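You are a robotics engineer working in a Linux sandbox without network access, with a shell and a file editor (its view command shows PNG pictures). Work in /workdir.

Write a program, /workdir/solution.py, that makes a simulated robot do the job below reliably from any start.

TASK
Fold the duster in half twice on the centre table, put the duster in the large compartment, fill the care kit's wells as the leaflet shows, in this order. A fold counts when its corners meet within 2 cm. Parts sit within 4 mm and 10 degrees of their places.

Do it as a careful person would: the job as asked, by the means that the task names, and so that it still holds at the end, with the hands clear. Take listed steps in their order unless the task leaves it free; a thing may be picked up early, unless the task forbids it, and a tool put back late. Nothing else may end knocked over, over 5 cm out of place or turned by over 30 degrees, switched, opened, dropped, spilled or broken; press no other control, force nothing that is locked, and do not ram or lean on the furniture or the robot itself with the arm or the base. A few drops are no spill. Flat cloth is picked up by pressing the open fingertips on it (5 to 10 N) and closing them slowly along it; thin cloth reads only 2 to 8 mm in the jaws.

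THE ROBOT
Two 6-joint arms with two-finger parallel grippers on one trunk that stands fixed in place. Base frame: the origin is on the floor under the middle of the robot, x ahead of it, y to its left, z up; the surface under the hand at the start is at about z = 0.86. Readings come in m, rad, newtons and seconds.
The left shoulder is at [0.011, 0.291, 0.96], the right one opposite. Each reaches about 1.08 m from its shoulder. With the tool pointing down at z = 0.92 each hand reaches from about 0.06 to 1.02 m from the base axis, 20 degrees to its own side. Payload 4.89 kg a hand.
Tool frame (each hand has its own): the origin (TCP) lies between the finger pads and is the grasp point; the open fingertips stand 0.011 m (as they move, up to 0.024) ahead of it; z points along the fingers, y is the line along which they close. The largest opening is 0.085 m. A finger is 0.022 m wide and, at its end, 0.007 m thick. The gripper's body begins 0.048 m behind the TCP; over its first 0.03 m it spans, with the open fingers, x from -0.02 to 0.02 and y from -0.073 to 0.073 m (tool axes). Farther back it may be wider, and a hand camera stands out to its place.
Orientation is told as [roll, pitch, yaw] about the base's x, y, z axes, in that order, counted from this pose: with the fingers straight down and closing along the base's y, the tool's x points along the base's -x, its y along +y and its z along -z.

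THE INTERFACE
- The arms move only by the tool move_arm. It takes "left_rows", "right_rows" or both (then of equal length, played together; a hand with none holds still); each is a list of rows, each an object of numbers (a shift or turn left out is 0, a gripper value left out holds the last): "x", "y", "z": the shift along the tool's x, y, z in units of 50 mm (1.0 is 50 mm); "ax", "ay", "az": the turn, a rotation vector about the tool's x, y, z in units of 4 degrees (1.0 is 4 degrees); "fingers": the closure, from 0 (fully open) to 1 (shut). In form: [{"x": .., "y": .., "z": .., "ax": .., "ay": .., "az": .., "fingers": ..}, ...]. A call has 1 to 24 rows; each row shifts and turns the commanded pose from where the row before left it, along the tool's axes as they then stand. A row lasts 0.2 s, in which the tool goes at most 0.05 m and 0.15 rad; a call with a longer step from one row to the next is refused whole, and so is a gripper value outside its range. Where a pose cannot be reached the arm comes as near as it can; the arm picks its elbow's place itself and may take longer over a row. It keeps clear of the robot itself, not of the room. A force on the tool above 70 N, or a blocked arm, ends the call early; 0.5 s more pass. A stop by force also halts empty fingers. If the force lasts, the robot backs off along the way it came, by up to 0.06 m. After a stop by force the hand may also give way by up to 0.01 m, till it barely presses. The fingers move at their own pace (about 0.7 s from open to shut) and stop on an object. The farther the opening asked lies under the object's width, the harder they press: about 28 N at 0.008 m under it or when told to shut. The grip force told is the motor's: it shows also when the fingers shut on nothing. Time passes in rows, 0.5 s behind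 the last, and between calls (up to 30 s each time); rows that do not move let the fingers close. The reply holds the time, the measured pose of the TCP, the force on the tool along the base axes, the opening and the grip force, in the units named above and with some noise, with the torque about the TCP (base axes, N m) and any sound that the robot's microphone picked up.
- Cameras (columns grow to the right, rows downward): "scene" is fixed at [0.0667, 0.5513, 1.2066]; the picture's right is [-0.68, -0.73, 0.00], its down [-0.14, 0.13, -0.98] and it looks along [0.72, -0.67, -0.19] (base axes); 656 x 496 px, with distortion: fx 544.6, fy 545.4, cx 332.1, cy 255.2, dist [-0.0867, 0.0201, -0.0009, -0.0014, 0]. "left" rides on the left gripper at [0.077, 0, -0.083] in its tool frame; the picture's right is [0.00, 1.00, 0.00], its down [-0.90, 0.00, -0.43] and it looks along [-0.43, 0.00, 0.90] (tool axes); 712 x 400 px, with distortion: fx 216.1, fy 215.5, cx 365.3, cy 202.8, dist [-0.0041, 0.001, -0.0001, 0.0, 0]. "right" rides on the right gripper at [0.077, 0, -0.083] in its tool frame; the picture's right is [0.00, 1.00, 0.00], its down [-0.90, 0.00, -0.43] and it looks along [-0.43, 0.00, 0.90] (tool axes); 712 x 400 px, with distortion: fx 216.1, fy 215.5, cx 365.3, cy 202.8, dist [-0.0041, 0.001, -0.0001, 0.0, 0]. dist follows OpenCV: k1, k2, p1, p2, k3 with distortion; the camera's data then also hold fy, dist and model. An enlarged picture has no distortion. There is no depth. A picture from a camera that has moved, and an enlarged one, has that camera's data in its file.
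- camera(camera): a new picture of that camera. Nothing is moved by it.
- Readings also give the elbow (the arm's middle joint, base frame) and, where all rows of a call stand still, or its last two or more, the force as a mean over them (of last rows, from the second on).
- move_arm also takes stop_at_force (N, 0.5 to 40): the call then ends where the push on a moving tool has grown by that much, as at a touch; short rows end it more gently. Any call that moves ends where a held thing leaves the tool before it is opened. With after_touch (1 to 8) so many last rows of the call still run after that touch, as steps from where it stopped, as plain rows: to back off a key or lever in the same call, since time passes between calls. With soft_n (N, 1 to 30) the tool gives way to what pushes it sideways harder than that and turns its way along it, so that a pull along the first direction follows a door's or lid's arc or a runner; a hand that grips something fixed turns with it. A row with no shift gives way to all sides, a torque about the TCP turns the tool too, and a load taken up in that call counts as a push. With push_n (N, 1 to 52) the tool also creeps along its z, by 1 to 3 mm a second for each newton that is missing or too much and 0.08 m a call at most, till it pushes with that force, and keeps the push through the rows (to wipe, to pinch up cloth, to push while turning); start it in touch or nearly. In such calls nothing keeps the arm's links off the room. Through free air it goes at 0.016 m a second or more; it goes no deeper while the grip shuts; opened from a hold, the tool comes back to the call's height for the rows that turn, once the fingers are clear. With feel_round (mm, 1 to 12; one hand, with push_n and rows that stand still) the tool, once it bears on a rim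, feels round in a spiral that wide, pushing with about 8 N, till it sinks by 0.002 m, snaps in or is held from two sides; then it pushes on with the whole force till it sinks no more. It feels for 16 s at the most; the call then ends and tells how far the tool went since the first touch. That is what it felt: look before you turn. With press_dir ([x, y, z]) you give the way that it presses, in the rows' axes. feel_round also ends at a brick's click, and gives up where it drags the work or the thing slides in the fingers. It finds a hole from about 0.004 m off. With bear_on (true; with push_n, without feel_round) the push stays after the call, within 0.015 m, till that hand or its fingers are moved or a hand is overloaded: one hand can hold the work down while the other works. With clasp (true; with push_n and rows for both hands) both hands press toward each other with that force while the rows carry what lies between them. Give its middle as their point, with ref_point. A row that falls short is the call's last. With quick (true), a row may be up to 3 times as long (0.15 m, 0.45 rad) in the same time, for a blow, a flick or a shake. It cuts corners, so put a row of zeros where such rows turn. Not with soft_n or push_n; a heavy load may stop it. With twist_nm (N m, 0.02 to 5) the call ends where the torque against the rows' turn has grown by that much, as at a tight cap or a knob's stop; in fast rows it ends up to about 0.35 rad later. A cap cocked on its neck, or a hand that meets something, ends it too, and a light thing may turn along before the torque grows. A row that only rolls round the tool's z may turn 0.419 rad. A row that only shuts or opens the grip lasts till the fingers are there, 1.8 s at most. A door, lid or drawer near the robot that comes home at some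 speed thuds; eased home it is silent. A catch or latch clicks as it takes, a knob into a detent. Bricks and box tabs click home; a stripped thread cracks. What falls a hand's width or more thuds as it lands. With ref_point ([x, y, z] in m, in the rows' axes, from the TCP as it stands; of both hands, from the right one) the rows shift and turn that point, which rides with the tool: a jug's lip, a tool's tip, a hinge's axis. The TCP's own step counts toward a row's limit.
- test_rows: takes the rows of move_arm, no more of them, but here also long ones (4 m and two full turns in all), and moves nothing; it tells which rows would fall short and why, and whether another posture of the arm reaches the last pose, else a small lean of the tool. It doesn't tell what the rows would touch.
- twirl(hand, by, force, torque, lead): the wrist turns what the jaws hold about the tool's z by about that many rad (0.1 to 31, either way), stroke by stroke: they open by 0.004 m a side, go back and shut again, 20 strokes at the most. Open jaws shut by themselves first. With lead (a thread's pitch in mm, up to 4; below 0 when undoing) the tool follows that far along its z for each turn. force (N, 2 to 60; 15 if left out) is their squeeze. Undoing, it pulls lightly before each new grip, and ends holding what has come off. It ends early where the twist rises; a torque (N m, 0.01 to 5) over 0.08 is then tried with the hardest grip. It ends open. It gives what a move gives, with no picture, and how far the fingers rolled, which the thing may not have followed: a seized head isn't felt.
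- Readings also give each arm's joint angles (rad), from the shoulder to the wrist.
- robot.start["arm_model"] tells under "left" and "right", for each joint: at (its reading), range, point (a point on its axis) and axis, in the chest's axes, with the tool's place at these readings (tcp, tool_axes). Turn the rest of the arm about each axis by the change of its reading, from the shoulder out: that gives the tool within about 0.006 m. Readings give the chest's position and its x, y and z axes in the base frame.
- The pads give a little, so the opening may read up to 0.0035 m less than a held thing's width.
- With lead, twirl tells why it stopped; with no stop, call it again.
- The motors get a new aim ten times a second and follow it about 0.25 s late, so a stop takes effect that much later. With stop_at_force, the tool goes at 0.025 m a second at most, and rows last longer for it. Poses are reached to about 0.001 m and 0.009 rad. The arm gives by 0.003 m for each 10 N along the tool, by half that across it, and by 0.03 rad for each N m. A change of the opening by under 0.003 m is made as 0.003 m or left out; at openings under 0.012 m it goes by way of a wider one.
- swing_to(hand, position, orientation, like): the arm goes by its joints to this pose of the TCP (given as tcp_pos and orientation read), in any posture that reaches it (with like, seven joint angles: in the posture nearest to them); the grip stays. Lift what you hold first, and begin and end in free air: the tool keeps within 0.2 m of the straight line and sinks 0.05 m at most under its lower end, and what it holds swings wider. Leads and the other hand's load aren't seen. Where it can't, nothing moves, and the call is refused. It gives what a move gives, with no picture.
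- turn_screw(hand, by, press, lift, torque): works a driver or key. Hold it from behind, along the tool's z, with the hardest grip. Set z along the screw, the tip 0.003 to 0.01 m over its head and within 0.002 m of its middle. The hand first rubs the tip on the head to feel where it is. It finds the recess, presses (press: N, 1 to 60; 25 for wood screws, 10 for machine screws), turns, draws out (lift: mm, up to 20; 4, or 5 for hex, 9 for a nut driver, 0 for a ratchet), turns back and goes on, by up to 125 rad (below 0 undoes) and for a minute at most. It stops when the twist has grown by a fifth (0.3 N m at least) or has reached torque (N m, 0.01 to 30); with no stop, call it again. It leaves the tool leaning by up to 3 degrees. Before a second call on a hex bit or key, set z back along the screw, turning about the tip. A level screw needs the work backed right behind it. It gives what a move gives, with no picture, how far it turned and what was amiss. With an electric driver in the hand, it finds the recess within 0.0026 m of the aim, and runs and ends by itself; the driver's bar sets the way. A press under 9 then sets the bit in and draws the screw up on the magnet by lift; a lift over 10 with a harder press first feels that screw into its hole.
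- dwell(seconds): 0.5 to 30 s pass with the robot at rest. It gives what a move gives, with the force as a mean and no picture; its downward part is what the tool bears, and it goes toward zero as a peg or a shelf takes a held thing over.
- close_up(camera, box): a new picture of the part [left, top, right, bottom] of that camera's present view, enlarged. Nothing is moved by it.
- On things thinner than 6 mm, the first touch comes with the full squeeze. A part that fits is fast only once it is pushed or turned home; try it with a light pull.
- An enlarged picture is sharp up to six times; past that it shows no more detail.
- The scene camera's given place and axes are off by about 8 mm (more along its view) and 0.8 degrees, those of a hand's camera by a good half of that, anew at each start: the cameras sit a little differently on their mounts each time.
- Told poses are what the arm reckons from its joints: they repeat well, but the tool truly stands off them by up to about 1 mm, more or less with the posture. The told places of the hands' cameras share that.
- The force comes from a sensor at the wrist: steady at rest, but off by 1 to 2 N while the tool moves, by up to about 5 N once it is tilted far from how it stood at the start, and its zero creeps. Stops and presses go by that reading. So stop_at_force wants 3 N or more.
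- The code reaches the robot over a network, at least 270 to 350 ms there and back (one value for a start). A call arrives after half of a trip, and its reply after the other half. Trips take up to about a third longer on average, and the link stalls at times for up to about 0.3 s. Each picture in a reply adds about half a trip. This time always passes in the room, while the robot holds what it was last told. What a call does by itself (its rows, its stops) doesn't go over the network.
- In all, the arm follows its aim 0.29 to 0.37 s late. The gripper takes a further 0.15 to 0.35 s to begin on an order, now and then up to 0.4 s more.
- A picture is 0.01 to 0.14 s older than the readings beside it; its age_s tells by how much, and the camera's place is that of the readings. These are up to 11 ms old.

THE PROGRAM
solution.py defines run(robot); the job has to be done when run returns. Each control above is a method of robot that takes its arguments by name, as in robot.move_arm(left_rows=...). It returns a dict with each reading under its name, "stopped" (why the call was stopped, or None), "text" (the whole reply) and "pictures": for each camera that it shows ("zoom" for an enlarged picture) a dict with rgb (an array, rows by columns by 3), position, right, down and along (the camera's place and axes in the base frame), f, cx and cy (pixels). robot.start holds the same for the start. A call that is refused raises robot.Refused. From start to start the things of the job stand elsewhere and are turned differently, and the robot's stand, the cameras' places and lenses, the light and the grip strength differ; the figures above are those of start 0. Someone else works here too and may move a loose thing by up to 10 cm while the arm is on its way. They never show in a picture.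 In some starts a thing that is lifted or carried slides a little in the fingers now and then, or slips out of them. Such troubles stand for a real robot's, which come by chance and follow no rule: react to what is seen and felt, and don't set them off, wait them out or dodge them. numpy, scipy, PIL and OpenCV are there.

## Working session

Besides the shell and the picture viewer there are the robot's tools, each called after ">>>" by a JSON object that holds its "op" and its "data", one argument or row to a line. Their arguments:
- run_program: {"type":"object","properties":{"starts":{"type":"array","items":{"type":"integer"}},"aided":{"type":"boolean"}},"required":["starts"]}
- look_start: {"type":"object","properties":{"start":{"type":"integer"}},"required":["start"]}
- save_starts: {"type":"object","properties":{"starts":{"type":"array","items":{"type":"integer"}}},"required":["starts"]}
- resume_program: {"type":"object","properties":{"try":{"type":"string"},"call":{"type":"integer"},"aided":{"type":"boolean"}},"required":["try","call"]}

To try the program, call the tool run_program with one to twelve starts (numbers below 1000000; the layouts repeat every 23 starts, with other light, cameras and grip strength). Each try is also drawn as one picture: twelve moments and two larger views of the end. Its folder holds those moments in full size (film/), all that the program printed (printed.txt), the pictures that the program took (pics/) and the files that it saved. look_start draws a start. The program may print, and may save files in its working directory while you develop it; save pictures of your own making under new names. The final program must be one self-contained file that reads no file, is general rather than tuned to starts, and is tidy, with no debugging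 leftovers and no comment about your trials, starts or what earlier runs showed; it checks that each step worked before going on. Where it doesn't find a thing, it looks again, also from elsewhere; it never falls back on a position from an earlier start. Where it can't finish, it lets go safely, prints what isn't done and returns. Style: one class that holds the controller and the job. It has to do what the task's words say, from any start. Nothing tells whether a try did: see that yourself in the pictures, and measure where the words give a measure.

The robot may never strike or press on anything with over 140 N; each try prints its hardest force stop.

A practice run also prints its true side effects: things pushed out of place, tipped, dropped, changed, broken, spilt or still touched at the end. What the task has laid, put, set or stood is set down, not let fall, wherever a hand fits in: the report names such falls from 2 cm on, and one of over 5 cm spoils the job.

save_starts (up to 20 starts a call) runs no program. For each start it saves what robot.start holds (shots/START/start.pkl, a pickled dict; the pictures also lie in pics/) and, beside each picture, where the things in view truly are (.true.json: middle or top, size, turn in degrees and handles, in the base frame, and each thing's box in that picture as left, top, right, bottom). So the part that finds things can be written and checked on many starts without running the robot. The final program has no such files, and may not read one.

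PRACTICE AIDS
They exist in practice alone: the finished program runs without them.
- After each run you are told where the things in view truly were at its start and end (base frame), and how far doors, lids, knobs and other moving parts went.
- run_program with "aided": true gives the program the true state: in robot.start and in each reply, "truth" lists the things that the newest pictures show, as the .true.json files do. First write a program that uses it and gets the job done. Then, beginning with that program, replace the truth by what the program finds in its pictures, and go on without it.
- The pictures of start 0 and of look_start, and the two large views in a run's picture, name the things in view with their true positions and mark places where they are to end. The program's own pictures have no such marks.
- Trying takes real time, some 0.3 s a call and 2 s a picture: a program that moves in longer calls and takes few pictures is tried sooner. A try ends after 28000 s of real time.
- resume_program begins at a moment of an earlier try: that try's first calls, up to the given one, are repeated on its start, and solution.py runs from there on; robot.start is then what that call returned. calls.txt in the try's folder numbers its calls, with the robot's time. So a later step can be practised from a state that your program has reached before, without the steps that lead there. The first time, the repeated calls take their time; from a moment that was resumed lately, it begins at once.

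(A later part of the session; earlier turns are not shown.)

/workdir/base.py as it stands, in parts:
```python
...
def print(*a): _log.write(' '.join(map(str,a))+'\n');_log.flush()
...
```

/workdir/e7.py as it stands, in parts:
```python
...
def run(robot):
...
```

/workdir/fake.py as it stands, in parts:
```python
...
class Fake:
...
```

>>> {"op": "run_program", "data": {
  "starts": [0,1,2,5,6,8,9,13,14,15,20,22],
  "aided": true
}}

```text
start 0: the program ran to its end; ended at 110 s after 79 calls; force stops 0; side effects: none; picture: runs/010_start0/film.png
truly, at the start (base frame, m): duster middle [0.785, 0.208, 0.88], its own corners [[0.81, 0.099, 0.861], [0.827, 0.204, 0.861], [0.791, 0.311, 0.861], [0.749, 0.122, 0.868]], 21% lying open; centre table top [1.015, 0.1, 0.86], turned 90.0 degrees; large compartment top [0.779, -0.161, 0.875], turned -90.0 degrees; polish bottle middle [0.607, -0.033, 0.92], turned 64.0 degrees; fret oil bottle middle [0.626, -0.224, 0.911], turned 81.0 degrees; dusting brush middle [0.584, -0.189, 0.896], turned 15.0 degrees; guitar slide middle [0.687, 0.051, 0.872], turned 0.0 degrees; bridge pin tube middle [0.629, -0.179, 0.895], turned 129.0 degrees; lube stick middle [0.574, -0.296, 0.869], turned 86.0 degrees; pick tin middle [0.633, -0.353, 0.887], turned -90.0 degrees; wax pot middle [0.606, -0.437, 0.888], turned -54.0 degrees; packing work board middle [0.745, -0.22, 0.865], turned -90.0 degrees; care kit case middle [0.779, -0.22, 0.883], turned -90.0 degrees
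truly, at the end (base frame, m): duster middle [0.785, 0.208, 0.88], its own corners [[0.81, 0.099, 0.861], [0.827, 0.204, 0.861], [0.791, 0.311, 0.861], [0.749, 0.122, 0.868]], 21% lying open; centre table top [1.015, 0.1, 0.86], turned 90.0 degrees; large compartment top [0.779, -0.161, 0.875], turned -90.0 degrees; polish bottle middle [0.607, -0.033, 0.92], turned 64.0 degrees; fret oil bottle middle [0.626, -0.224, 0.911], turned 81.0 degrees; dusting brush middle [0.584, -0.189, 0.896], turned 15.0 degrees; guitar slide middle [0.687, 0.051, 0.872], turned 0.0 degrees; bridge pin tube middle [0.629, -0.179, 0.895], turned 129.0 degrees; lube stick middle [0.574, -0.296, 0.869], turned 86.0 degrees; pick tin middle [0.633, -0.353, 0.887], turned -90.0 degrees; wax pot middle [0.606, -0.437, 0.888], turned -54.0 degrees; care kit leaflet middle [1.164, 0.072, 0.993], turned -90.0 degrees; guitar lead middle [1.122, -0.127, 0.876]; packing work board middle [0.745, -0.22, 0.865], turned -90.0 degrees
truly, parts that move: gummed tape dispenser lever turns from 0 (shut) to 40 (open) degrees: -0 at the start, -0 to -0 on the way, -0 at the end

start 1: the program ran to its end; ended at 134 s after 91 calls; force stops 0; side effects: none; picture: runs/010_start1/film.png
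truly, at the start (base frame, m): duster middle [0.804, 0.313, 0.881], its own corners [[0.822, 0.203, 0.861], [0.844, 0.301, 0.861], [0.805, 0.427, 0.861], [0.772, 0.229, 0.878]], 21% lying open; centre table top [1.115, 0.15, 0.86], turned 90.0 degrees; large compartment top [0.879, -0.111, 0.875], turned -90.0 degrees; polish bottle middle [0.716, -0.038, 0.92], turned -173.0 degrees; fret oil bottle middle [0.788, 0.099, 0.873], turned 1.0 degrees; dusting brush middle [0.712, -0.09, 0.906], turned -180.0 degrees; guitar slide middle [0.707, -0.165, 0.899], turned 19.0 degrees; bridge pin tube middle [0.739, -0.255, 0.895], turned -163.0 degrees; lube stick middle [0.662, -0.124, 0.869], turned 92.0 degrees; pick tin middle [0.681, -0.344, 0.882], turned 60.0 degrees; wax pot middle [0.749, -0.421, 0.875], turned -177.0 degrees; packing work board middle [0.845, -0.17, 0.865], turned -90.0 degrees
truly, at the end (base frame, m): duster middle [0.804, 0.313, 0.881], its own corners [[0.822, 0.203, 0.861], [0.844, 0.301, 0.861], [0.805, 0.427, 0.861], [0.772, 0.229, 0.878]], 21% lying open; centre table top [1.115, 0.15, 0.86], turned 90.0 degrees; large compartment top [0.879, -0.111, 0.875], turned -90.0 degrees; polish bottle middle [0.716, -0.038, 0.92], turned -173.0 degrees; fret oil bottle middle [0.788, 0.099, 0.873], turned 1.0 degrees; dusting brush middle [0.712, -0.09, 0.906], turned -180.0 degrees; guitar slide middle [0.707, -0.165, 0.899], turned 19.0 degrees; bridge pin tube middle [0.739, -0.255, 0.895], turned -163.0 degrees; lube stick middle [0.662, -0.124, 0.869], turned 92.0 degrees; pick tin middle [0.681, -0.344, 0.882], turned 60.0 degrees; wax pot middle [0.749, -0.421, 0.875], turned -177.0 degrees; care kit leaflet middle [1.264, 0.122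, 0.993], turned -90.0 degrees; guitar lead middle [1.222, -0.077, 0.876]
truly, parts that move: gummed tape dispenser lever turns from 0 (shut) to 40 (open) degrees: -0 at the start, -0 to -0 on the way, -0 at the end

start 2: the program ran to its end; ended at 122 s after 85 calls; force stops 0; side effects: none; picture: runs/010_start2/film.png
truly, at the start (base frame, m): duster middle [0.811, 0.141, 0.88], its own corners [[0.809, 0.025, 0.861], [0.847, 0.121, 0.861], [0.81, 0.247, 0.861], [0.766, 0.063, 0.869]], 20% lying open; centre table top [1.065, 0.05, 0.86], turned 90.0 degrees; large compartment top [0.829, -0.211, 0.875], turned -90.0 degrees; polish bottle middle [0.667, -0.4, 0.92], turned 157.0 degrees; fret oil bottle middle [0.634, -0.15, 0.901], turned -122.0 degrees; dusting brush middle [0.683, -0.189, 0.906], turned -90.0 degrees; guitar slide middle [0.673, -0.008, 0.872], turned 0.0 degrees; bridge pin tube middle [0.697, -0.265, 0.895], turned 178.0 degrees; lube stick middle [0.658, -0.247, 0.893], turned 98.0 degrees; pick tin middle [0.738, -0.531, 0.878], turned -173.0 degrees; wax pot middle [0.671, -0.528, 0.875], turned 4.0 degrees; packing work board middle [0.795, -0.27, 0.865], turned -90.0 degrees
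truly, at the end (base frame, m): duster middle [0.811, 0.141, 0.88], its own corners [[0.809, 0.025, 0.861], [0.847, 0.121, 0.861], [0.81, 0.247, 0.861], [0.766, 0.063, 0.869]], 20% lying open; centre table top [1.065, 0.05, 0.86], turned 90.0 degrees; large compartment top [0.829, -0.211, 0.875], turned -90.0 degrees; polish bottle middle [0.667, -0.4, 0.92], turned 157.0 degrees; fret oil bottle middle [0.634, -0.15, 0.901], turned -122.0 degrees; dusting brush middle [0.683, -0.189, 0.906], turned -90.0 degrees; guitar slide middle [0.673, -0.008, 0.872], turned 0.0 degrees; bridge pin tube middle [0.697, -0.265, 0.895], turned 178.0 degrees; lube stick middle [0.658, -0.247, 0.893], turned 98.0 degrees; pick tin middle [0.738, -0.531, 0.878], turned -173.0 degrees; wax pot middle [0.671, -0.528, 0.875], turned 4.0 degrees; care kit leaflet middle [1.214, 0.022, 0.993], turned -90.0 degrees; guitar lead middle [1.172, -0.177, 0.876]
truly, parts that move: gummed tape dispenser lever turns from 0 (shut) to 40 (open) degrees: -0 at the start, -0 to -0 on the way, -0 at the end

start 5: the program ran to its end; ended at 119 s after 79 calls; force stops 0; side effects: none; picture: runs/010_start5/film.png
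truly, at the start (base frame, m): duster middle [0.758, 0.214, 0.881], its own corners [[0.78, 0.102, 0.861], [0.782, 0.223, 0.861], [0.742, 0.324, 0.861], [0.747, 0.164, 0.88]], 17% lying open; centre table top [1.015, 0.1, 0.86], turned 90.0 degrees; large compartment top [0.779, -0.161, 0.875], turned -90.0 degrees; polish bottle middle [0.686, -0.009, 0.92], turned -47.0 degrees; fret oil bottle middle [0.602, -0.101, 0.911], turned -40.0 degrees; dusting brush middle [0.645, -0.146, 0.906], turned -169.0 degrees; guitar slide middle [0.605, -0.189, 0.899], turned -22.0 degrees; bridge pin tube middle [0.568, -0.272, 0.871], turned -90.0 degrees; lube stick middle [0.69, -0.411, 0.893], turned 40.0 degrees; pick tin middle [0.633, -0.353, 0.887], turned -90.0 degrees; wax pot middle [0.636, -0.48, 0.875], turned -4.0 degrees; packing work board middle [0.745, -0.22, 0.865], turned -90.0 degrees; care kit case middle [0.779, -0.22, 0.883], turned -90.0 degrees
truly, at the end (base frame, m): duster middle [0.758, 0.214, 0.881], its own corners [[0.78, 0.102, 0.861], [0.782, 0.223, 0.861], [0.742, 0.324, 0.861], [0.747, 0.164, 0.88]], 17% lying open; centre table top [1.015, 0.1, 0.86], turned 90.0 degrees; large compartment top [0.779, -0.161, 0.875], turned -90.0 degrees; polish bottle middle [0.686, -0.009, 0.92], turned -47.0 degrees; fret oil bottle middle [0.602, -0.101, 0.911], turned -40.0 degrees; dusting brush middle [0.645, -0.146, 0.906], turned -169.0 degrees; guitar slide middle [0.605, -0.189, 0.899], turned -22.0 degrees; bridge pin tube middle [0.568, -0.272, 0.871], turned -90.0 degrees; lube stick middle [0.69, -0.411, 0.893], turned 40.0 degrees; pick tin middle [0.633, -0.353, 0.887], turned -90.0 degrees; wax pot middle [0.636, -0.48, 0.875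], turned -4.0 degrees; care kit leaflet middle [1.164, 0.072, 0.993], turned -90.0 degrees; guitar lead middle [1.122, -0.127, 0.876]; packing work board middle [0.745, -0.22, 0.865], turned -90.0 degrees
truly, parts that move: gummed tape dispenser lever turns from 0 (shut) to 40 (open) degrees: -0 at the start, -0 to -0 on the way, -0 at the end

start 6: the program ran to its end; ended at 140 s after 91 calls; force stops 0; side effects: none; picture: runs/010_start6/film.png
truly, at the start (base frame, m): duster middle [0.714, 0.224, 0.882], its own corners [[0.764, 0.128, 0.861], [0.762, 0.239, 0.861], [0.674, 0.313, 0.861], [0.706, 0.146, 0.862]], 21% lying open; centre table top [1.015, 0.1, 0.86], turned 90.0 degrees; large compartment top [0.779, -0.161, 0.875], turned -90.0 degrees; polish bottle middle [0.668, 0.07, 0.877], turned 0.0 degrees; fret oil bottle middle [0.731, -0.022, 0.911], turned 151.0 degrees; dusting brush middle [0.63, -0.081, 0.906], turned -19.0 degrees; guitar slide middle [0.697, -0.431, 0.899], turned 61.0 degrees; bridge pin tube middle [0.563, -0.162, 0.871], turned -96.0 degrees; lube stick middle [0.588, -0.114, 0.883], turned 127.0 degrees; pick tin middle [0.564, -0.355, 0.878], turned -91.0 degrees; wax pot middle [0.554, -0.23, 0.875], turned 96.0 degrees; packing work board middle [0.745, -0.22, 0.865], turned -90.0 degrees; care kit case middle [0.779, -0.22, 0.883], turned -90.0 degrees
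truly, at the end (base frame, m): duster middle [0.714, 0.224, 0.882], its own corners [[0.764, 0.128, 0.861], [0.762, 0.239, 0.861], [0.674, 0.313, 0.861], [0.706, 0.146, 0.862]], 21% lying open; centre table top [1.015, 0.1, 0.86], turned 90.0 degrees; large compartment top [0.779, -0.161, 0.875], turned -90.0 degrees; polish bottle middle [0.668, 0.07, 0.877], turned 0.0 degrees; fret oil bottle middle [0.731, -0.022, 0.911], turned 151.0 degrees; dusting brush middle [0.63, -0.081, 0.906], turned -19.0 degrees; guitar slide middle [0.697, -0.431, 0.899], turned 61.0 degrees; bridge pin tube middle [0.563, -0.162, 0.871], turned -96.0 degrees; lube stick middle [0.588, -0.114, 0.883], turned 127.0 degrees; pick tin middle [0.564, -0.355, 0.878], turned -91.0 degrees; wax pot middle [0.554, -0.23, 0.875], turned 96.0 degrees; care kit leaflet middle [1.164, 0.072, 0.993], turned -90.0 degrees; packing work board middle [0.745, -0.22, 0.865], turned -90.0 degrees; guitar lead middle [1.122, -0.127, 0.876]
truly, parts that move: gummed tape dispenser lever turns from 0 (shut) to 40 (open) degrees: -0 at the start, -0 to -0 on the way, -0 at the end

start 8: the program ran to its end; ended at 116 s after 79 calls; force stops 0; side effects: none; picture: runs/010_start8/film.png
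truly, at the start (base frame, m): duster middle [0.721, 0.331, 0.88], its own corners [[0.688, 0.223, 0.861], [0.762, 0.314, 0.861], [0.784, 0.413, 0.861], [0.663, 0.271, 0.864]], 22% lying open; centre table top [1.015, 0.15, 0.86], turned 90.0 degrees; large compartment top [0.779, -0.111, 0.875], turned -90.0 degrees; polish bottle middle [0.697, 0.048, 0.92], turned 96.0 degrees; fret oil bottle middle [0.584, 0.096, 0.873], turned 15.0 degrees; dusting brush middle [0.622, -0.28, 0.906], turned -141.0 degrees; guitar slide middle [0.609, -0.136, 0.899], turned 117.0 degrees; bridge pin tube middle [0.641, -0.057, 0.895], turned 34.0 degrees; lube stick middle [0.648, -0.331, 0.893], turned -7.0 degrees; pick tin middle [0.689, -0.424, 0.878], turned 2.0 degrees; wax pot middle [0.625, -0.388, 0.888], turned -2.0 degrees; packing work board middle [0.745, -0.17, 0.865], turned -90.0 degrees; care kit case middle [0.779, -0.17, 0.883], turned -90.0 degrees
truly, at the end (base frame, m): duster middle [0.721, 0.331, 0.88], its own corners [[0.688, 0.223, 0.861], [0.762, 0.314, 0.861], [0.784, 0.413, 0.861], [0.663, 0.271, 0.864]], 22% lying open; centre table top [1.015, 0.15, 0.86], turned 90.0 degrees; large compartment top [0.779, -0.111, 0.875], turned -90.0 degrees; polish bottle middle [0.697, 0.048, 0.92], turned 96.0 degrees; fret oil bottle middle [0.584, 0.096, 0.873], turned 15.0 degrees; dusting brush middle [0.622, -0.28, 0.906], turned -141.0 degrees; guitar slide middle [0.609, -0.136, 0.899], turned 117.0 degrees; bridge pin tube middle [0.641, -0.057, 0.895], turned 34.0 degrees; lube stick middle [0.648, -0.331, 0.893], turned -7.0 degrees; pick tin middle [0.689, -0.424, 0.878], turned 2.0 degrees; wax pot middle [0.625, -0.388, 0.888], turned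 -2.0 degrees; care kit leaflet middle [1.164, 0.122, 0.993], turned -90.0 degrees; guitar lead middle [1.122, -0.077, 0.876]
truly, parts that move: gummed tape dispenser lever turns from 0 (shut) to 40 (open) degrees: -0 at the start, -0 to -0 on the way, -0 at the end

start 9: the program ran to its end; ended at 138 s after 91 calls; force stops 0; side effects: none; picture: runs/010_start9/film.png
truly, at the start (base frame, m): duster middle [0.776, 0.134, 0.88], its own corners [[0.8, 0.026, 0.861], [0.82, 0.114, 0.861], [0.766, 0.247, 0.861], [0.725, 0.057, 0.866]], 20% lying open; centre table top [1.015, 0.05, 0.86], turned 90.0 degrees; large compartment top [0.779, -0.211, 0.875], turned -90.0 degrees; polish bottle middle [0.681, 0.02, 0.877], turned 178.0 degrees; fret oil bottle middle [0.598, -0.391, 0.911], turned 26.0 degrees; dusting brush middle [0.634, -0.097, 0.906], turned -39.0 degrees; guitar slide middle [0.726, -0.066, 0.899], turned -161.0 degrees; bridge pin tube middle [0.716, -0.471, 0.895], turned -100.0 degrees; lube stick middle [0.568, -0.201, 0.869], turned 97.0 degrees; pick tin middle [0.581, -0.322, 0.882], turned 74.0 degrees; wax pot middle [0.674, -0.531, 0.875], turned 2.0 degrees; packing work board middle [0.745, -0.27, 0.865], turned -90.0 degrees; care kit case middle [0.779, -0.27, 0.883], turned -90.0 degrees
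truly, at the end (base frame, m): duster middle [0.776, 0.134, 0.88], its own corners [[0.8, 0.026, 0.861], [0.82, 0.114, 0.861], [0.766, 0.247, 0.861], [0.725, 0.057, 0.866]], 20% lying open; centre table top [1.015, 0.05, 0.86], turned 90.0 degrees; large compartment top [0.779, -0.211, 0.875], turned -90.0 degrees; polish bottle middle [0.681, 0.02, 0.877], turned 178.0 degrees; fret oil bottle middle [0.598, -0.391, 0.911], turned 26.0 degrees; dusting brush middle [0.634, -0.097, 0.906], turned -39.0 degrees; guitar slide middle [0.726, -0.066, 0.899], turned -161.0 degrees; bridge pin tube middle [0.716, -0.471, 0.895], turned -100.0 degrees; lube stick middle [0.568, -0.201, 0.869], turned 97.0 degrees; pick tin middle [0.581, -0.322, 0.882], turned 74.0 degrees; wax pot middle [0.674, -0.531, 0.875], turned 2.0 degrees; care kit leaflet middle [1.164, 0.022, 0.993], turned -90.0 degrees; packing work board middle [0.745, -0.27, 0.865], turned -90.0 degrees; guitar lead middle [1.122, -0.177, 0.876]; care kit case middle [0.779, -0.27, 0.883], turned -90.0 degrees
truly, parts that move: gummed tape dispenser lever turns from 0 (shut) to 40 (open) degrees: -0 at the start, -0 to -0 on the way, -0 at the end

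start 13: the program ran to its end; ended at 123 s after 85 calls; force stops 0; side effects: none; picture: runs/010_start13/film.png
truly, at the start (base frame, m): duster middle [0.822, 0.185, 0.88], its own corners [[0.86, 0.074, 0.861], [0.867, 0.189, 0.861], [0.826, 0.291, 0.861], [0.777, 0.105, 0.861]], 22% lying open; centre table top [1.065, 0.1, 0.86], turned 90.0 degrees; large compartment top [0.829, -0.161, 0.875], turned -90.0 degrees; polish bottle middle [0.651, 0.081, 0.877], turned 180.0 degrees; fret oil bottle middle [0.649, -0.058, 0.911], turned -129.0 degrees; dusting brush middle [0.668, -0.161, 0.906], turned 139.0 degrees; guitar slide middle [0.679, -0.306, 0.899], turned -125.0 degrees; bridge pin tube middle [0.685, -0.454, 0.885], turned -68.0 degrees; lube stick middle [0.622, -0.252, 0.869], turned 87.0 degrees; pick tin middle [0.667, -0.396, 0.887], turned -136.0 degrees; wax pot middle [0.768, -0.486, 0.875], turned 178.0 degrees
truly, at the end (base frame, m): duster middle [0.822, 0.185, 0.88], its own corners [[0.86, 0.074, 0.861], [0.867, 0.189, 0.861], [0.826, 0.291, 0.861], [0.777, 0.105, 0.861]], 22% lying open; centre table top [1.065, 0.1, 0.86], turned 90.0 degrees; large compartment top [0.829, -0.161, 0.875], turned -90.0 degrees; polish bottle middle [0.651, 0.081, 0.877], turned 180.0 degrees; fret oil bottle middle [0.649, -0.058, 0.911], turned -129.0 degrees; dusting brush middle [0.668, -0.161, 0.906], turned 139.0 degrees; guitar slide middle [0.679, -0.306, 0.899], turned -125.0 degrees; bridge pin tube middle [0.685, -0.454, 0.885], turned -68.0 degrees; lube stick middle [0.622, -0.252, 0.869], turned 87.0 degrees; pick tin middle [0.667, -0.396, 0.887], turned -136.0 degrees; wax pot middle [0.768, -0.486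, 0.875], turned 178.0 degrees; care kit leaflet middle [1.214, 0.072, 0.993], turned -90.0 degrees; guitar lead middle [1.172, -0.127, 0.876]
truly, parts that move: gummed tape dispenser lever turns from 0 (shut) to 40 (open) degrees: -0 at the start, -0 to -0 on the way, -0 at the end

start 14: the program ran to its end; ended at 119 s after 79 calls; force stops 0; side effects: none; picture: runs/010_start14/film.png
truly, at the start (base frame, m): duster middle [0.717, 0.29, 0.882], its own corners [[0.744, 0.181, 0.861], [0.764, 0.294, 0.861], [0.689, 0.392, 0.861], [0.705, 0.203, 0.866]], 19% lying open; centre table top [1.065, 0.2, 0.86], turned 90.0 degrees; large compartment top [0.829, -0.061, 0.875], turned -90.0 degrees; polish bottle middle [0.683, 0.076, 0.92], turned -90.0 degrees; fret oil bottle middle [0.76, 0.144, 0.873], turned 5.0 degrees; dusting brush middle [0.653, -0.046, 0.906], turned 82.0 degrees; guitar slide middle [0.683, -0.093, 0.899], turned -90.0 degrees; bridge pin tube middle [0.683, -0.146, 0.895], turned -90.0 degrees; lube stick middle [0.664, 0.007, 0.893], turned 167.0 degrees; pick tin middle [0.61, -0.298, 0.878], turned 87.0 degrees; wax pot middle [0.777, -0.316, 0.888], turned -88.0 degrees; packing work board middle [0.795, -0.12, 0.865], turned -90.0 degrees; care kit case middle [0.829, -0.12, 0.883], turned -90.0 degrees
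truly, at the end (base frame, m): duster middle [0.717, 0.29, 0.882], its own corners [[0.744, 0.181, 0.861], [0.764, 0.294, 0.861], [0.689, 0.392, 0.861], [0.705, 0.203, 0.866]], 19% lying open; centre table top [1.065, 0.2, 0.86], turned 90.0 degrees; large compartment top [0.829, -0.061, 0.875], turned -90.0 degrees; polish bottle middle [0.683, 0.076, 0.92], turned -90.0 degrees; fret oil bottle middle [0.76, 0.144, 0.873], turned 5.0 degrees; dusting brush middle [0.653, -0.046, 0.906], turned 82.0 degrees; guitar slide middle [0.683, -0.093, 0.899], turned -90.0 degrees; bridge pin tube middle [0.683, -0.146, 0.895], turned -90.0 degrees; lube stick middle [0.664, 0.007, 0.893], turned 167.0 degrees; pick tin middle [0.61, -0.298, 0.878], turned 87.0 degrees; wax pot middle [0.777, -0.316, 0.888], turned -88.0 degrees; care kit leaflet middle [1.214, 0.172, 0.993], turned -90.0 degrees; guitar lead middle [1.172, -0.027, 0.876]
truly, parts that move: gummed tape dispenser lever turns from 0 (shut) to 40 (open) degrees: -0 at the start, -0 to -0 on the way, -0 at the end

start 15: the program ran to its end; ended at 116 s after 79 calls; force stops 0; side effects: none; picture: runs/010_start15/film.png
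truly, at the start (base frame, m): duster middle [0.707, 0.157, 0.876], its own corners [[0.798, 0.047, 0.861], [0.755, 0.172, 0.861], [0.701, 0.262, 0.861], [0.577, 0.127, 0.861]], 30% lying open; centre table top [1.015, 0.1, 0.86], turned 90.0 degrees; large compartment top [0.779, -0.161, 0.875], turned -90.0 degrees; polish bottle middle [0.665, 0.065, 0.877], turned 0.0 degrees; fret oil bottle middle [0.729, -0.024, 0.911], turned -160.0 degrees; dusting brush middle [0.584, -0.043, 0.896], turned 93.0 degrees; guitar slide middle [0.618, -0.235, 0.899], turned -39.0 degrees; bridge pin tube middle [0.627, -0.142, 0.895], turned 32.0 degrees; lube stick middle [0.705, -0.439, 0.893], turned 172.0 degrees; pick tin middle [0.633, -0.353, 0.887], turned -90.0 degrees; wax pot middle [0.573, -0.484, 0.875], turned 93.0 degrees; packing work board middle [0.745, -0.22, 0.865], turned -90.0 degrees; care kit case middle [0.779, -0.22, 0.883], turned -90.0 degrees
truly, at the end (base frame, m): duster middle [0.707, 0.157, 0.876], its own corners [[0.798, 0.047, 0.861], [0.755, 0.172, 0.861], [0.701, 0.262, 0.861], [0.577, 0.127, 0.861]], 30% lying open; centre table top [1.015, 0.1, 0.86], turned 90.0 degrees; large compartment top [0.779, -0.161, 0.875], turned -90.0 degrees; polish bottle middle [0.665, 0.065, 0.877], turned 0.0 degrees; fret oil bottle middle [0.729, -0.024, 0.911], turned -160.0 degrees; dusting brush middle [0.584, -0.043, 0.896], turned 93.0 degrees; guitar slide middle [0.618, -0.235, 0.899], turned -39.0 degrees; bridge pin tube middle [0.627, -0.142, 0.895], turned 32.0 degrees; lube stick middle [0.705, -0.439, 0.893], turned 172.0 degrees; pick tin middle [0.633, -0.353, 0.887], turned -90.0 degrees; wax pot middle [0.573, -0.484, 0.875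], turned 93.0 degrees; care kit leaflet middle [1.164, 0.072, 0.993], turned -90.0 degrees; guitar lead middle [1.122, -0.127, 0.876]; packing work board middle [0.745, -0.22, 0.865], turned -90.0 degrees
truly, parts that move: gummed tape dispenser lever turns from 0 (shut) to 40 (open) degrees: -0 at the start, -0 to -0 on the way, -0 at the end

start 20: the program ran to its end; ended at 118 s after 73 calls; force stops 0; side effects: none; picture: runs/010_start20/film.png
truly, at the start (base frame, m): duster middle [0.768, 0.273, 0.88], its own corners [[0.771, 0.162, 0.861], [0.814, 0.267, 0.861], [0.784, 0.369, 0.861], [0.722, 0.196, 0.881]], 22% lying open; centre table top [1.015, 0.1, 0.86], turned 90.0 degrees; large compartment top [0.779, -0.161, 0.875], turned -90.0 degrees; polish bottle middle [0.633, -0.024, 0.92], turned -90.0 degrees; fret oil bottle middle [0.642, -0.192, 0.911], turned -81.0 degrees; dusting brush middle [0.583, -0.098, 0.896], turned -105.0 degrees; guitar slide middle [0.728, -0.422, 0.899], turned 102.0 degrees; bridge pin tube middle [0.641, -0.136, 0.895], turned -94.0 degrees; lube stick middle [0.697, 0.032, 0.869], turned -6.0 degrees; pick tin middle [0.599, -0.291, 0.887], turned -70.0 degrees; wax pot middle [0.614, -0.412, 0.888], turned -23.0 degrees; packing work board middle [0.745, -0.22, 0.865], turned -90.0 degrees; care kit case middle [0.779, -0.22, 0.883], turned -90.0 degrees
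truly, at the end (base frame, m): duster middle [0.768, 0.273, 0.88], its own corners [[0.771, 0.162, 0.861], [0.814, 0.267, 0.861], [0.784, 0.369, 0.861], [0.722, 0.196, 0.881]], 22% lying open; centre table top [1.015, 0.1, 0.86], turned 90.0 degrees; large compartment top [0.779, -0.161, 0.875], turned -90.0 degrees; polish bottle middle [0.633, -0.024, 0.92], turned -90.0 degrees; fret oil bottle middle [0.642, -0.192, 0.911], turned -81.0 degrees; dusting brush middle [0.583, -0.098, 0.896], turned -105.0 degrees; guitar slide middle [0.728, -0.422, 0.899], turned 102.0 degrees; bridge pin tube middle [0.641, -0.136, 0.895], turned -94.0 degrees; lube stick middle [0.697, 0.032, 0.869], turned -6.0 degrees; pick tin middle [0.599, -0.291, 0.887], turned -70.0 degrees; wax pot middle [0.614, -0.412, 0.888], turned -23.0 degrees; care kit leaflet middle [1.164, 0.072, 0.993], turned -90.0 degrees; packing work board middle [0.745, -0.22, 0.865], turned -90.0 degrees; guitar lead middle [1.122, -0.127, 0.876]
truly, parts that move: gummed tape dispenser lever turns from 0 (shut) to 40 (open) degrees: -0 at the start, -0 to -0 on the way, -0 at the end

start 22: the program ran to its end; ended at 136 s after 85 calls; force stops 0; side effects: none; picture: runs/010_start22/film.png
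truly, at the start (base frame, m): duster middle [0.689, 0.229, 0.882], its own corners [[0.721, 0.125, 0.861], [0.739, 0.201, 0.861], [0.677, 0.34, 0.861], [0.655, 0.15, 0.861]], 19% lying open; centre table top [1.015, 0.15, 0.86], turned 90.0 degrees; large compartment top [0.779, -0.111, 0.875], turned -90.0 degrees; polish bottle middle [0.606, 0.039, 0.92], turned 9.0 degrees; fret oil bottle middle [0.616, -0.032, 0.911], turned 80.0 degrees; dusting brush middle [0.633, 0.093, 0.871], turned 0.0 degrees; guitar slide middle [0.584, -0.276, 0.889], turned 45.0 degrees; bridge pin tube middle [0.599, -0.231, 0.895], turned 122.0 degrees; lube stick middle [0.574, -0.079, 0.869], turned -90.0 degrees; pick tin middle [0.58, -0.356, 0.882], turned -134.0 degrees; wax pot middle [0.706, -0.372, 0.888], turned 166.0 degrees; care kit case middle [0.779, -0.17, 0.883], turned -90.0 degrees; packing work board middle [0.745, -0.17, 0.865], turned -90.0 degrees
truly, at the end (base frame, m): duster middle [0.689, 0.229, 0.882], its own corners [[0.721, 0.125, 0.861], [0.739, 0.201, 0.861], [0.677, 0.34, 0.861], [0.655, 0.15, 0.861]], 19% lying open; centre table top [1.015, 0.15, 0.86], turned 90.0 degrees; large compartment top [0.779, -0.111, 0.875], turned -90.0 degrees; polish bottle middle [0.606, 0.039, 0.92], turned 9.0 degrees; fret oil bottle middle [0.616, -0.032, 0.911], turned 80.0 degrees; dusting brush middle [0.633, 0.093, 0.871], turned 0.0 degrees; guitar slide middle [0.584, -0.276, 0.889], turned 45.0 degrees; bridge pin tube middle [0.599, -0.231, 0.895], turned 122.0 degrees; lube stick middle [0.574, -0.079, 0.869], turned -90.0 degrees; pick tin middle [0.58, -0.356, 0.882], turned -134.0 degrees; wax pot middle [0.706, -0.372, 0.888], turned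 166.0 degrees; care kit leaflet middle [1.164, 0.122, 0.993], turned -90.0 degrees; guitar lead middle [1.122, -0.077, 0.876]
truly, parts that move: gummed tape dispenser lever turns from 0 (shut) to 40 (open) degrees: -0 at the start, -0 to -0 on the way, -0 at the end
```

```bash
cd /workdir
cat > ds.py <<'E'
import pickle,numpy as np,cv2
S=[0,1,2,5,6,8,9,13,14,15,20,22]
def D(s):return pickle.load(open(f'/workdir/runs/010_start{s}/out.pkl','rb'))
def mont(out,ims,cols,scale=1):
    h=max(i.shape[0] for i in ims);w=max(i.shape[1] for i in ims);rows=-(-len(ims)//cols)
    M=np.zeros((rows*h,cols*w,3),np.uint8)
    for k,i in enumerate(ims):
        if i.ndim==2:i=np.dstack([i]*3)
        M[k//cols*h:k//cols*h+i.shape[0],k%cols*w:k%cols*w+i.shape[1]]=np.clip(i,0,255)
    if scale!=1:M=cv2.resize(M,None,fx=scale,fy=scale,interpolation=cv2.INTER_AREA)
    cv2.imwrite('/workdir/v/'+out+'.png',M[...,::-1])
E
python3 -c "
from ds import *
d=D(6);print([(k,v['rgb'].shape,round(v['focal'][0])) for k,v in d.items() if isinstance(v,dict) and 'rgb' in v])
mont('a',[d[k]['rgb'] for k in ['first','sv0','sv1','sv2','cal0','cal1','zone','leaflet']],2)
"; cat runs/010_start*/log.txt
```

```text
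[('first', (398, 712, 3), 227), ('sv0', (398, 712, 3), 459), ('sv1', (398, 712, 3), 460), ('sv2', (398, 712, 3), 457), ('cal0', (398, 712, 3), 409), ('cal1', (398, 712, 3), 472), ('cal2', (398, 712, 3), 475), ('cal3', (398, 712, 3), 421), ('cal4', (398, 712, 3), 352), ('rightf0', (398, 712, 3), 500), ('rightf1', (398, 712, 3), 744), ('polish bottle', (398, 712, 3), 648), ('polish bottle0', (398, 712, 3), 744), ('polish bottle1', (398, 712, 3), 778), ('fret oil bottle', (398, 712, 3), 518), ('dusting brush', (398, 712, 3), 518), ('guitar slide', (398, 712, 3), 518), ('bridge pin tube', (398, 712, 3), 602), ('bridge pin tube0', (398, 712, 3), 785), ('bridge pin tube1', (398, 712, 3), 831), ('lube stick', (398, 712, 3), 638), ('pick tin', (398, 712, 3), 643), ('pick tin0', (398, 712, 3), 792), ('pick tin1', (398, 712, 3), 785), ('wax pot', (398, 712, 3), 574), ('wax pot0', (398, 712, 3), 707), ('wax pot1', (398, 712, 3), 785), ('zone', (398, 712, 3), 290), ('leftf0', (398, 712, 3), 500), ('leftf1', (398, 712, 3), 744), ('leaflet', (398, 712, 3), 465)]
time 98.9312
time 142.3416
time 105.5561
time 104.0336
time 116.9964
time 120.1834
time 116.4818
time 115.0513
time 103.588
time 146.4858
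time 115.641
time 116.5475
```

View /workdir/v/a.png

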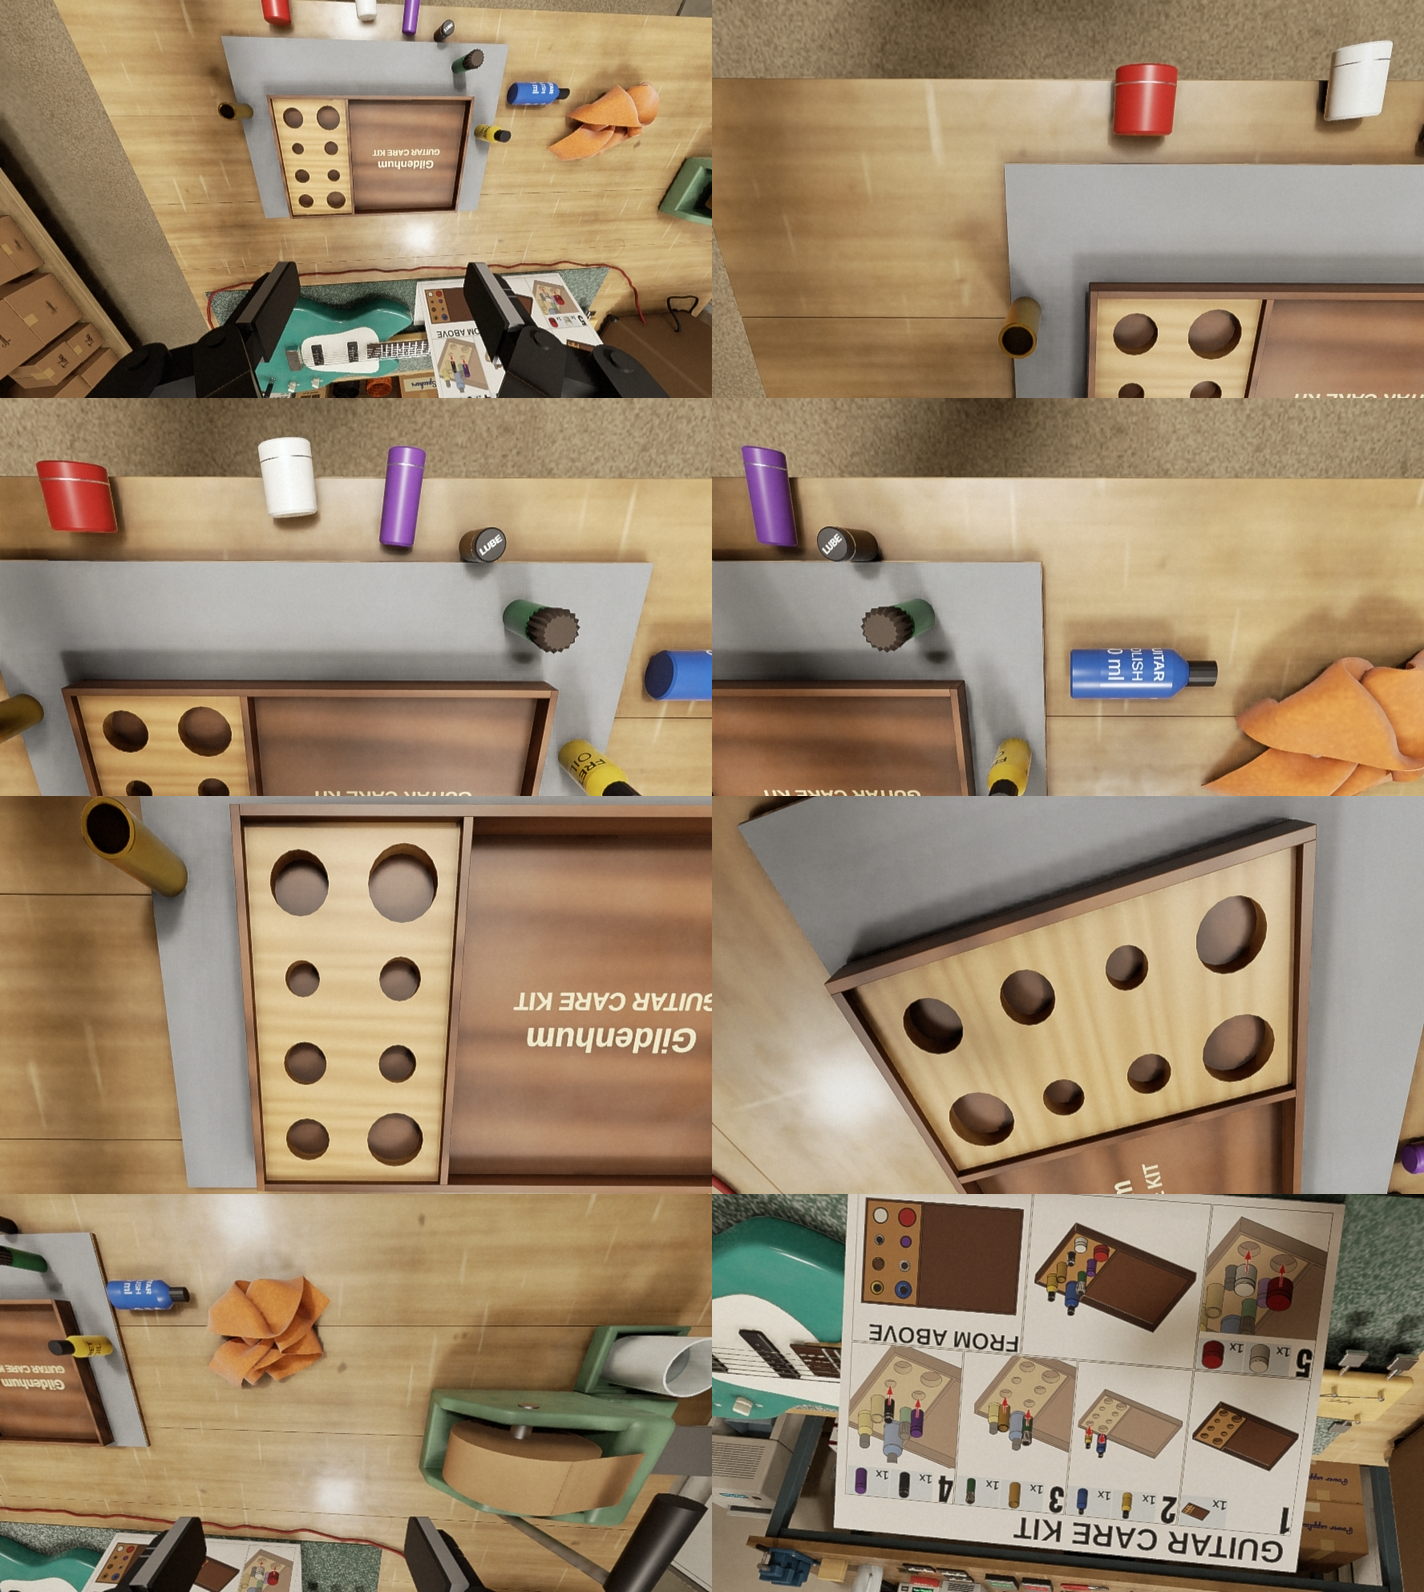

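```bash
cd /workdir; python3 -c "
from ds import *
mont('a',[D(s)['leaflet']['rgb'][::-1,::-1][:, 60:620] for s in S],4,0.8)
N=['polish bottle','fret oil bottle','dusting brush','guitar slide','bridge pin tube','lube stick','pick tin','wax pot']
ims=[]
for s in [0,1,2,9,14,22]:
    d=D(s)
    for n in N: ims.append(d[n]['rgb'][30:370,186:526] if n in d else np.zeros((10,10,3)))
mont('b',ims,8,0.62)
"
```

```text
(no output)
```

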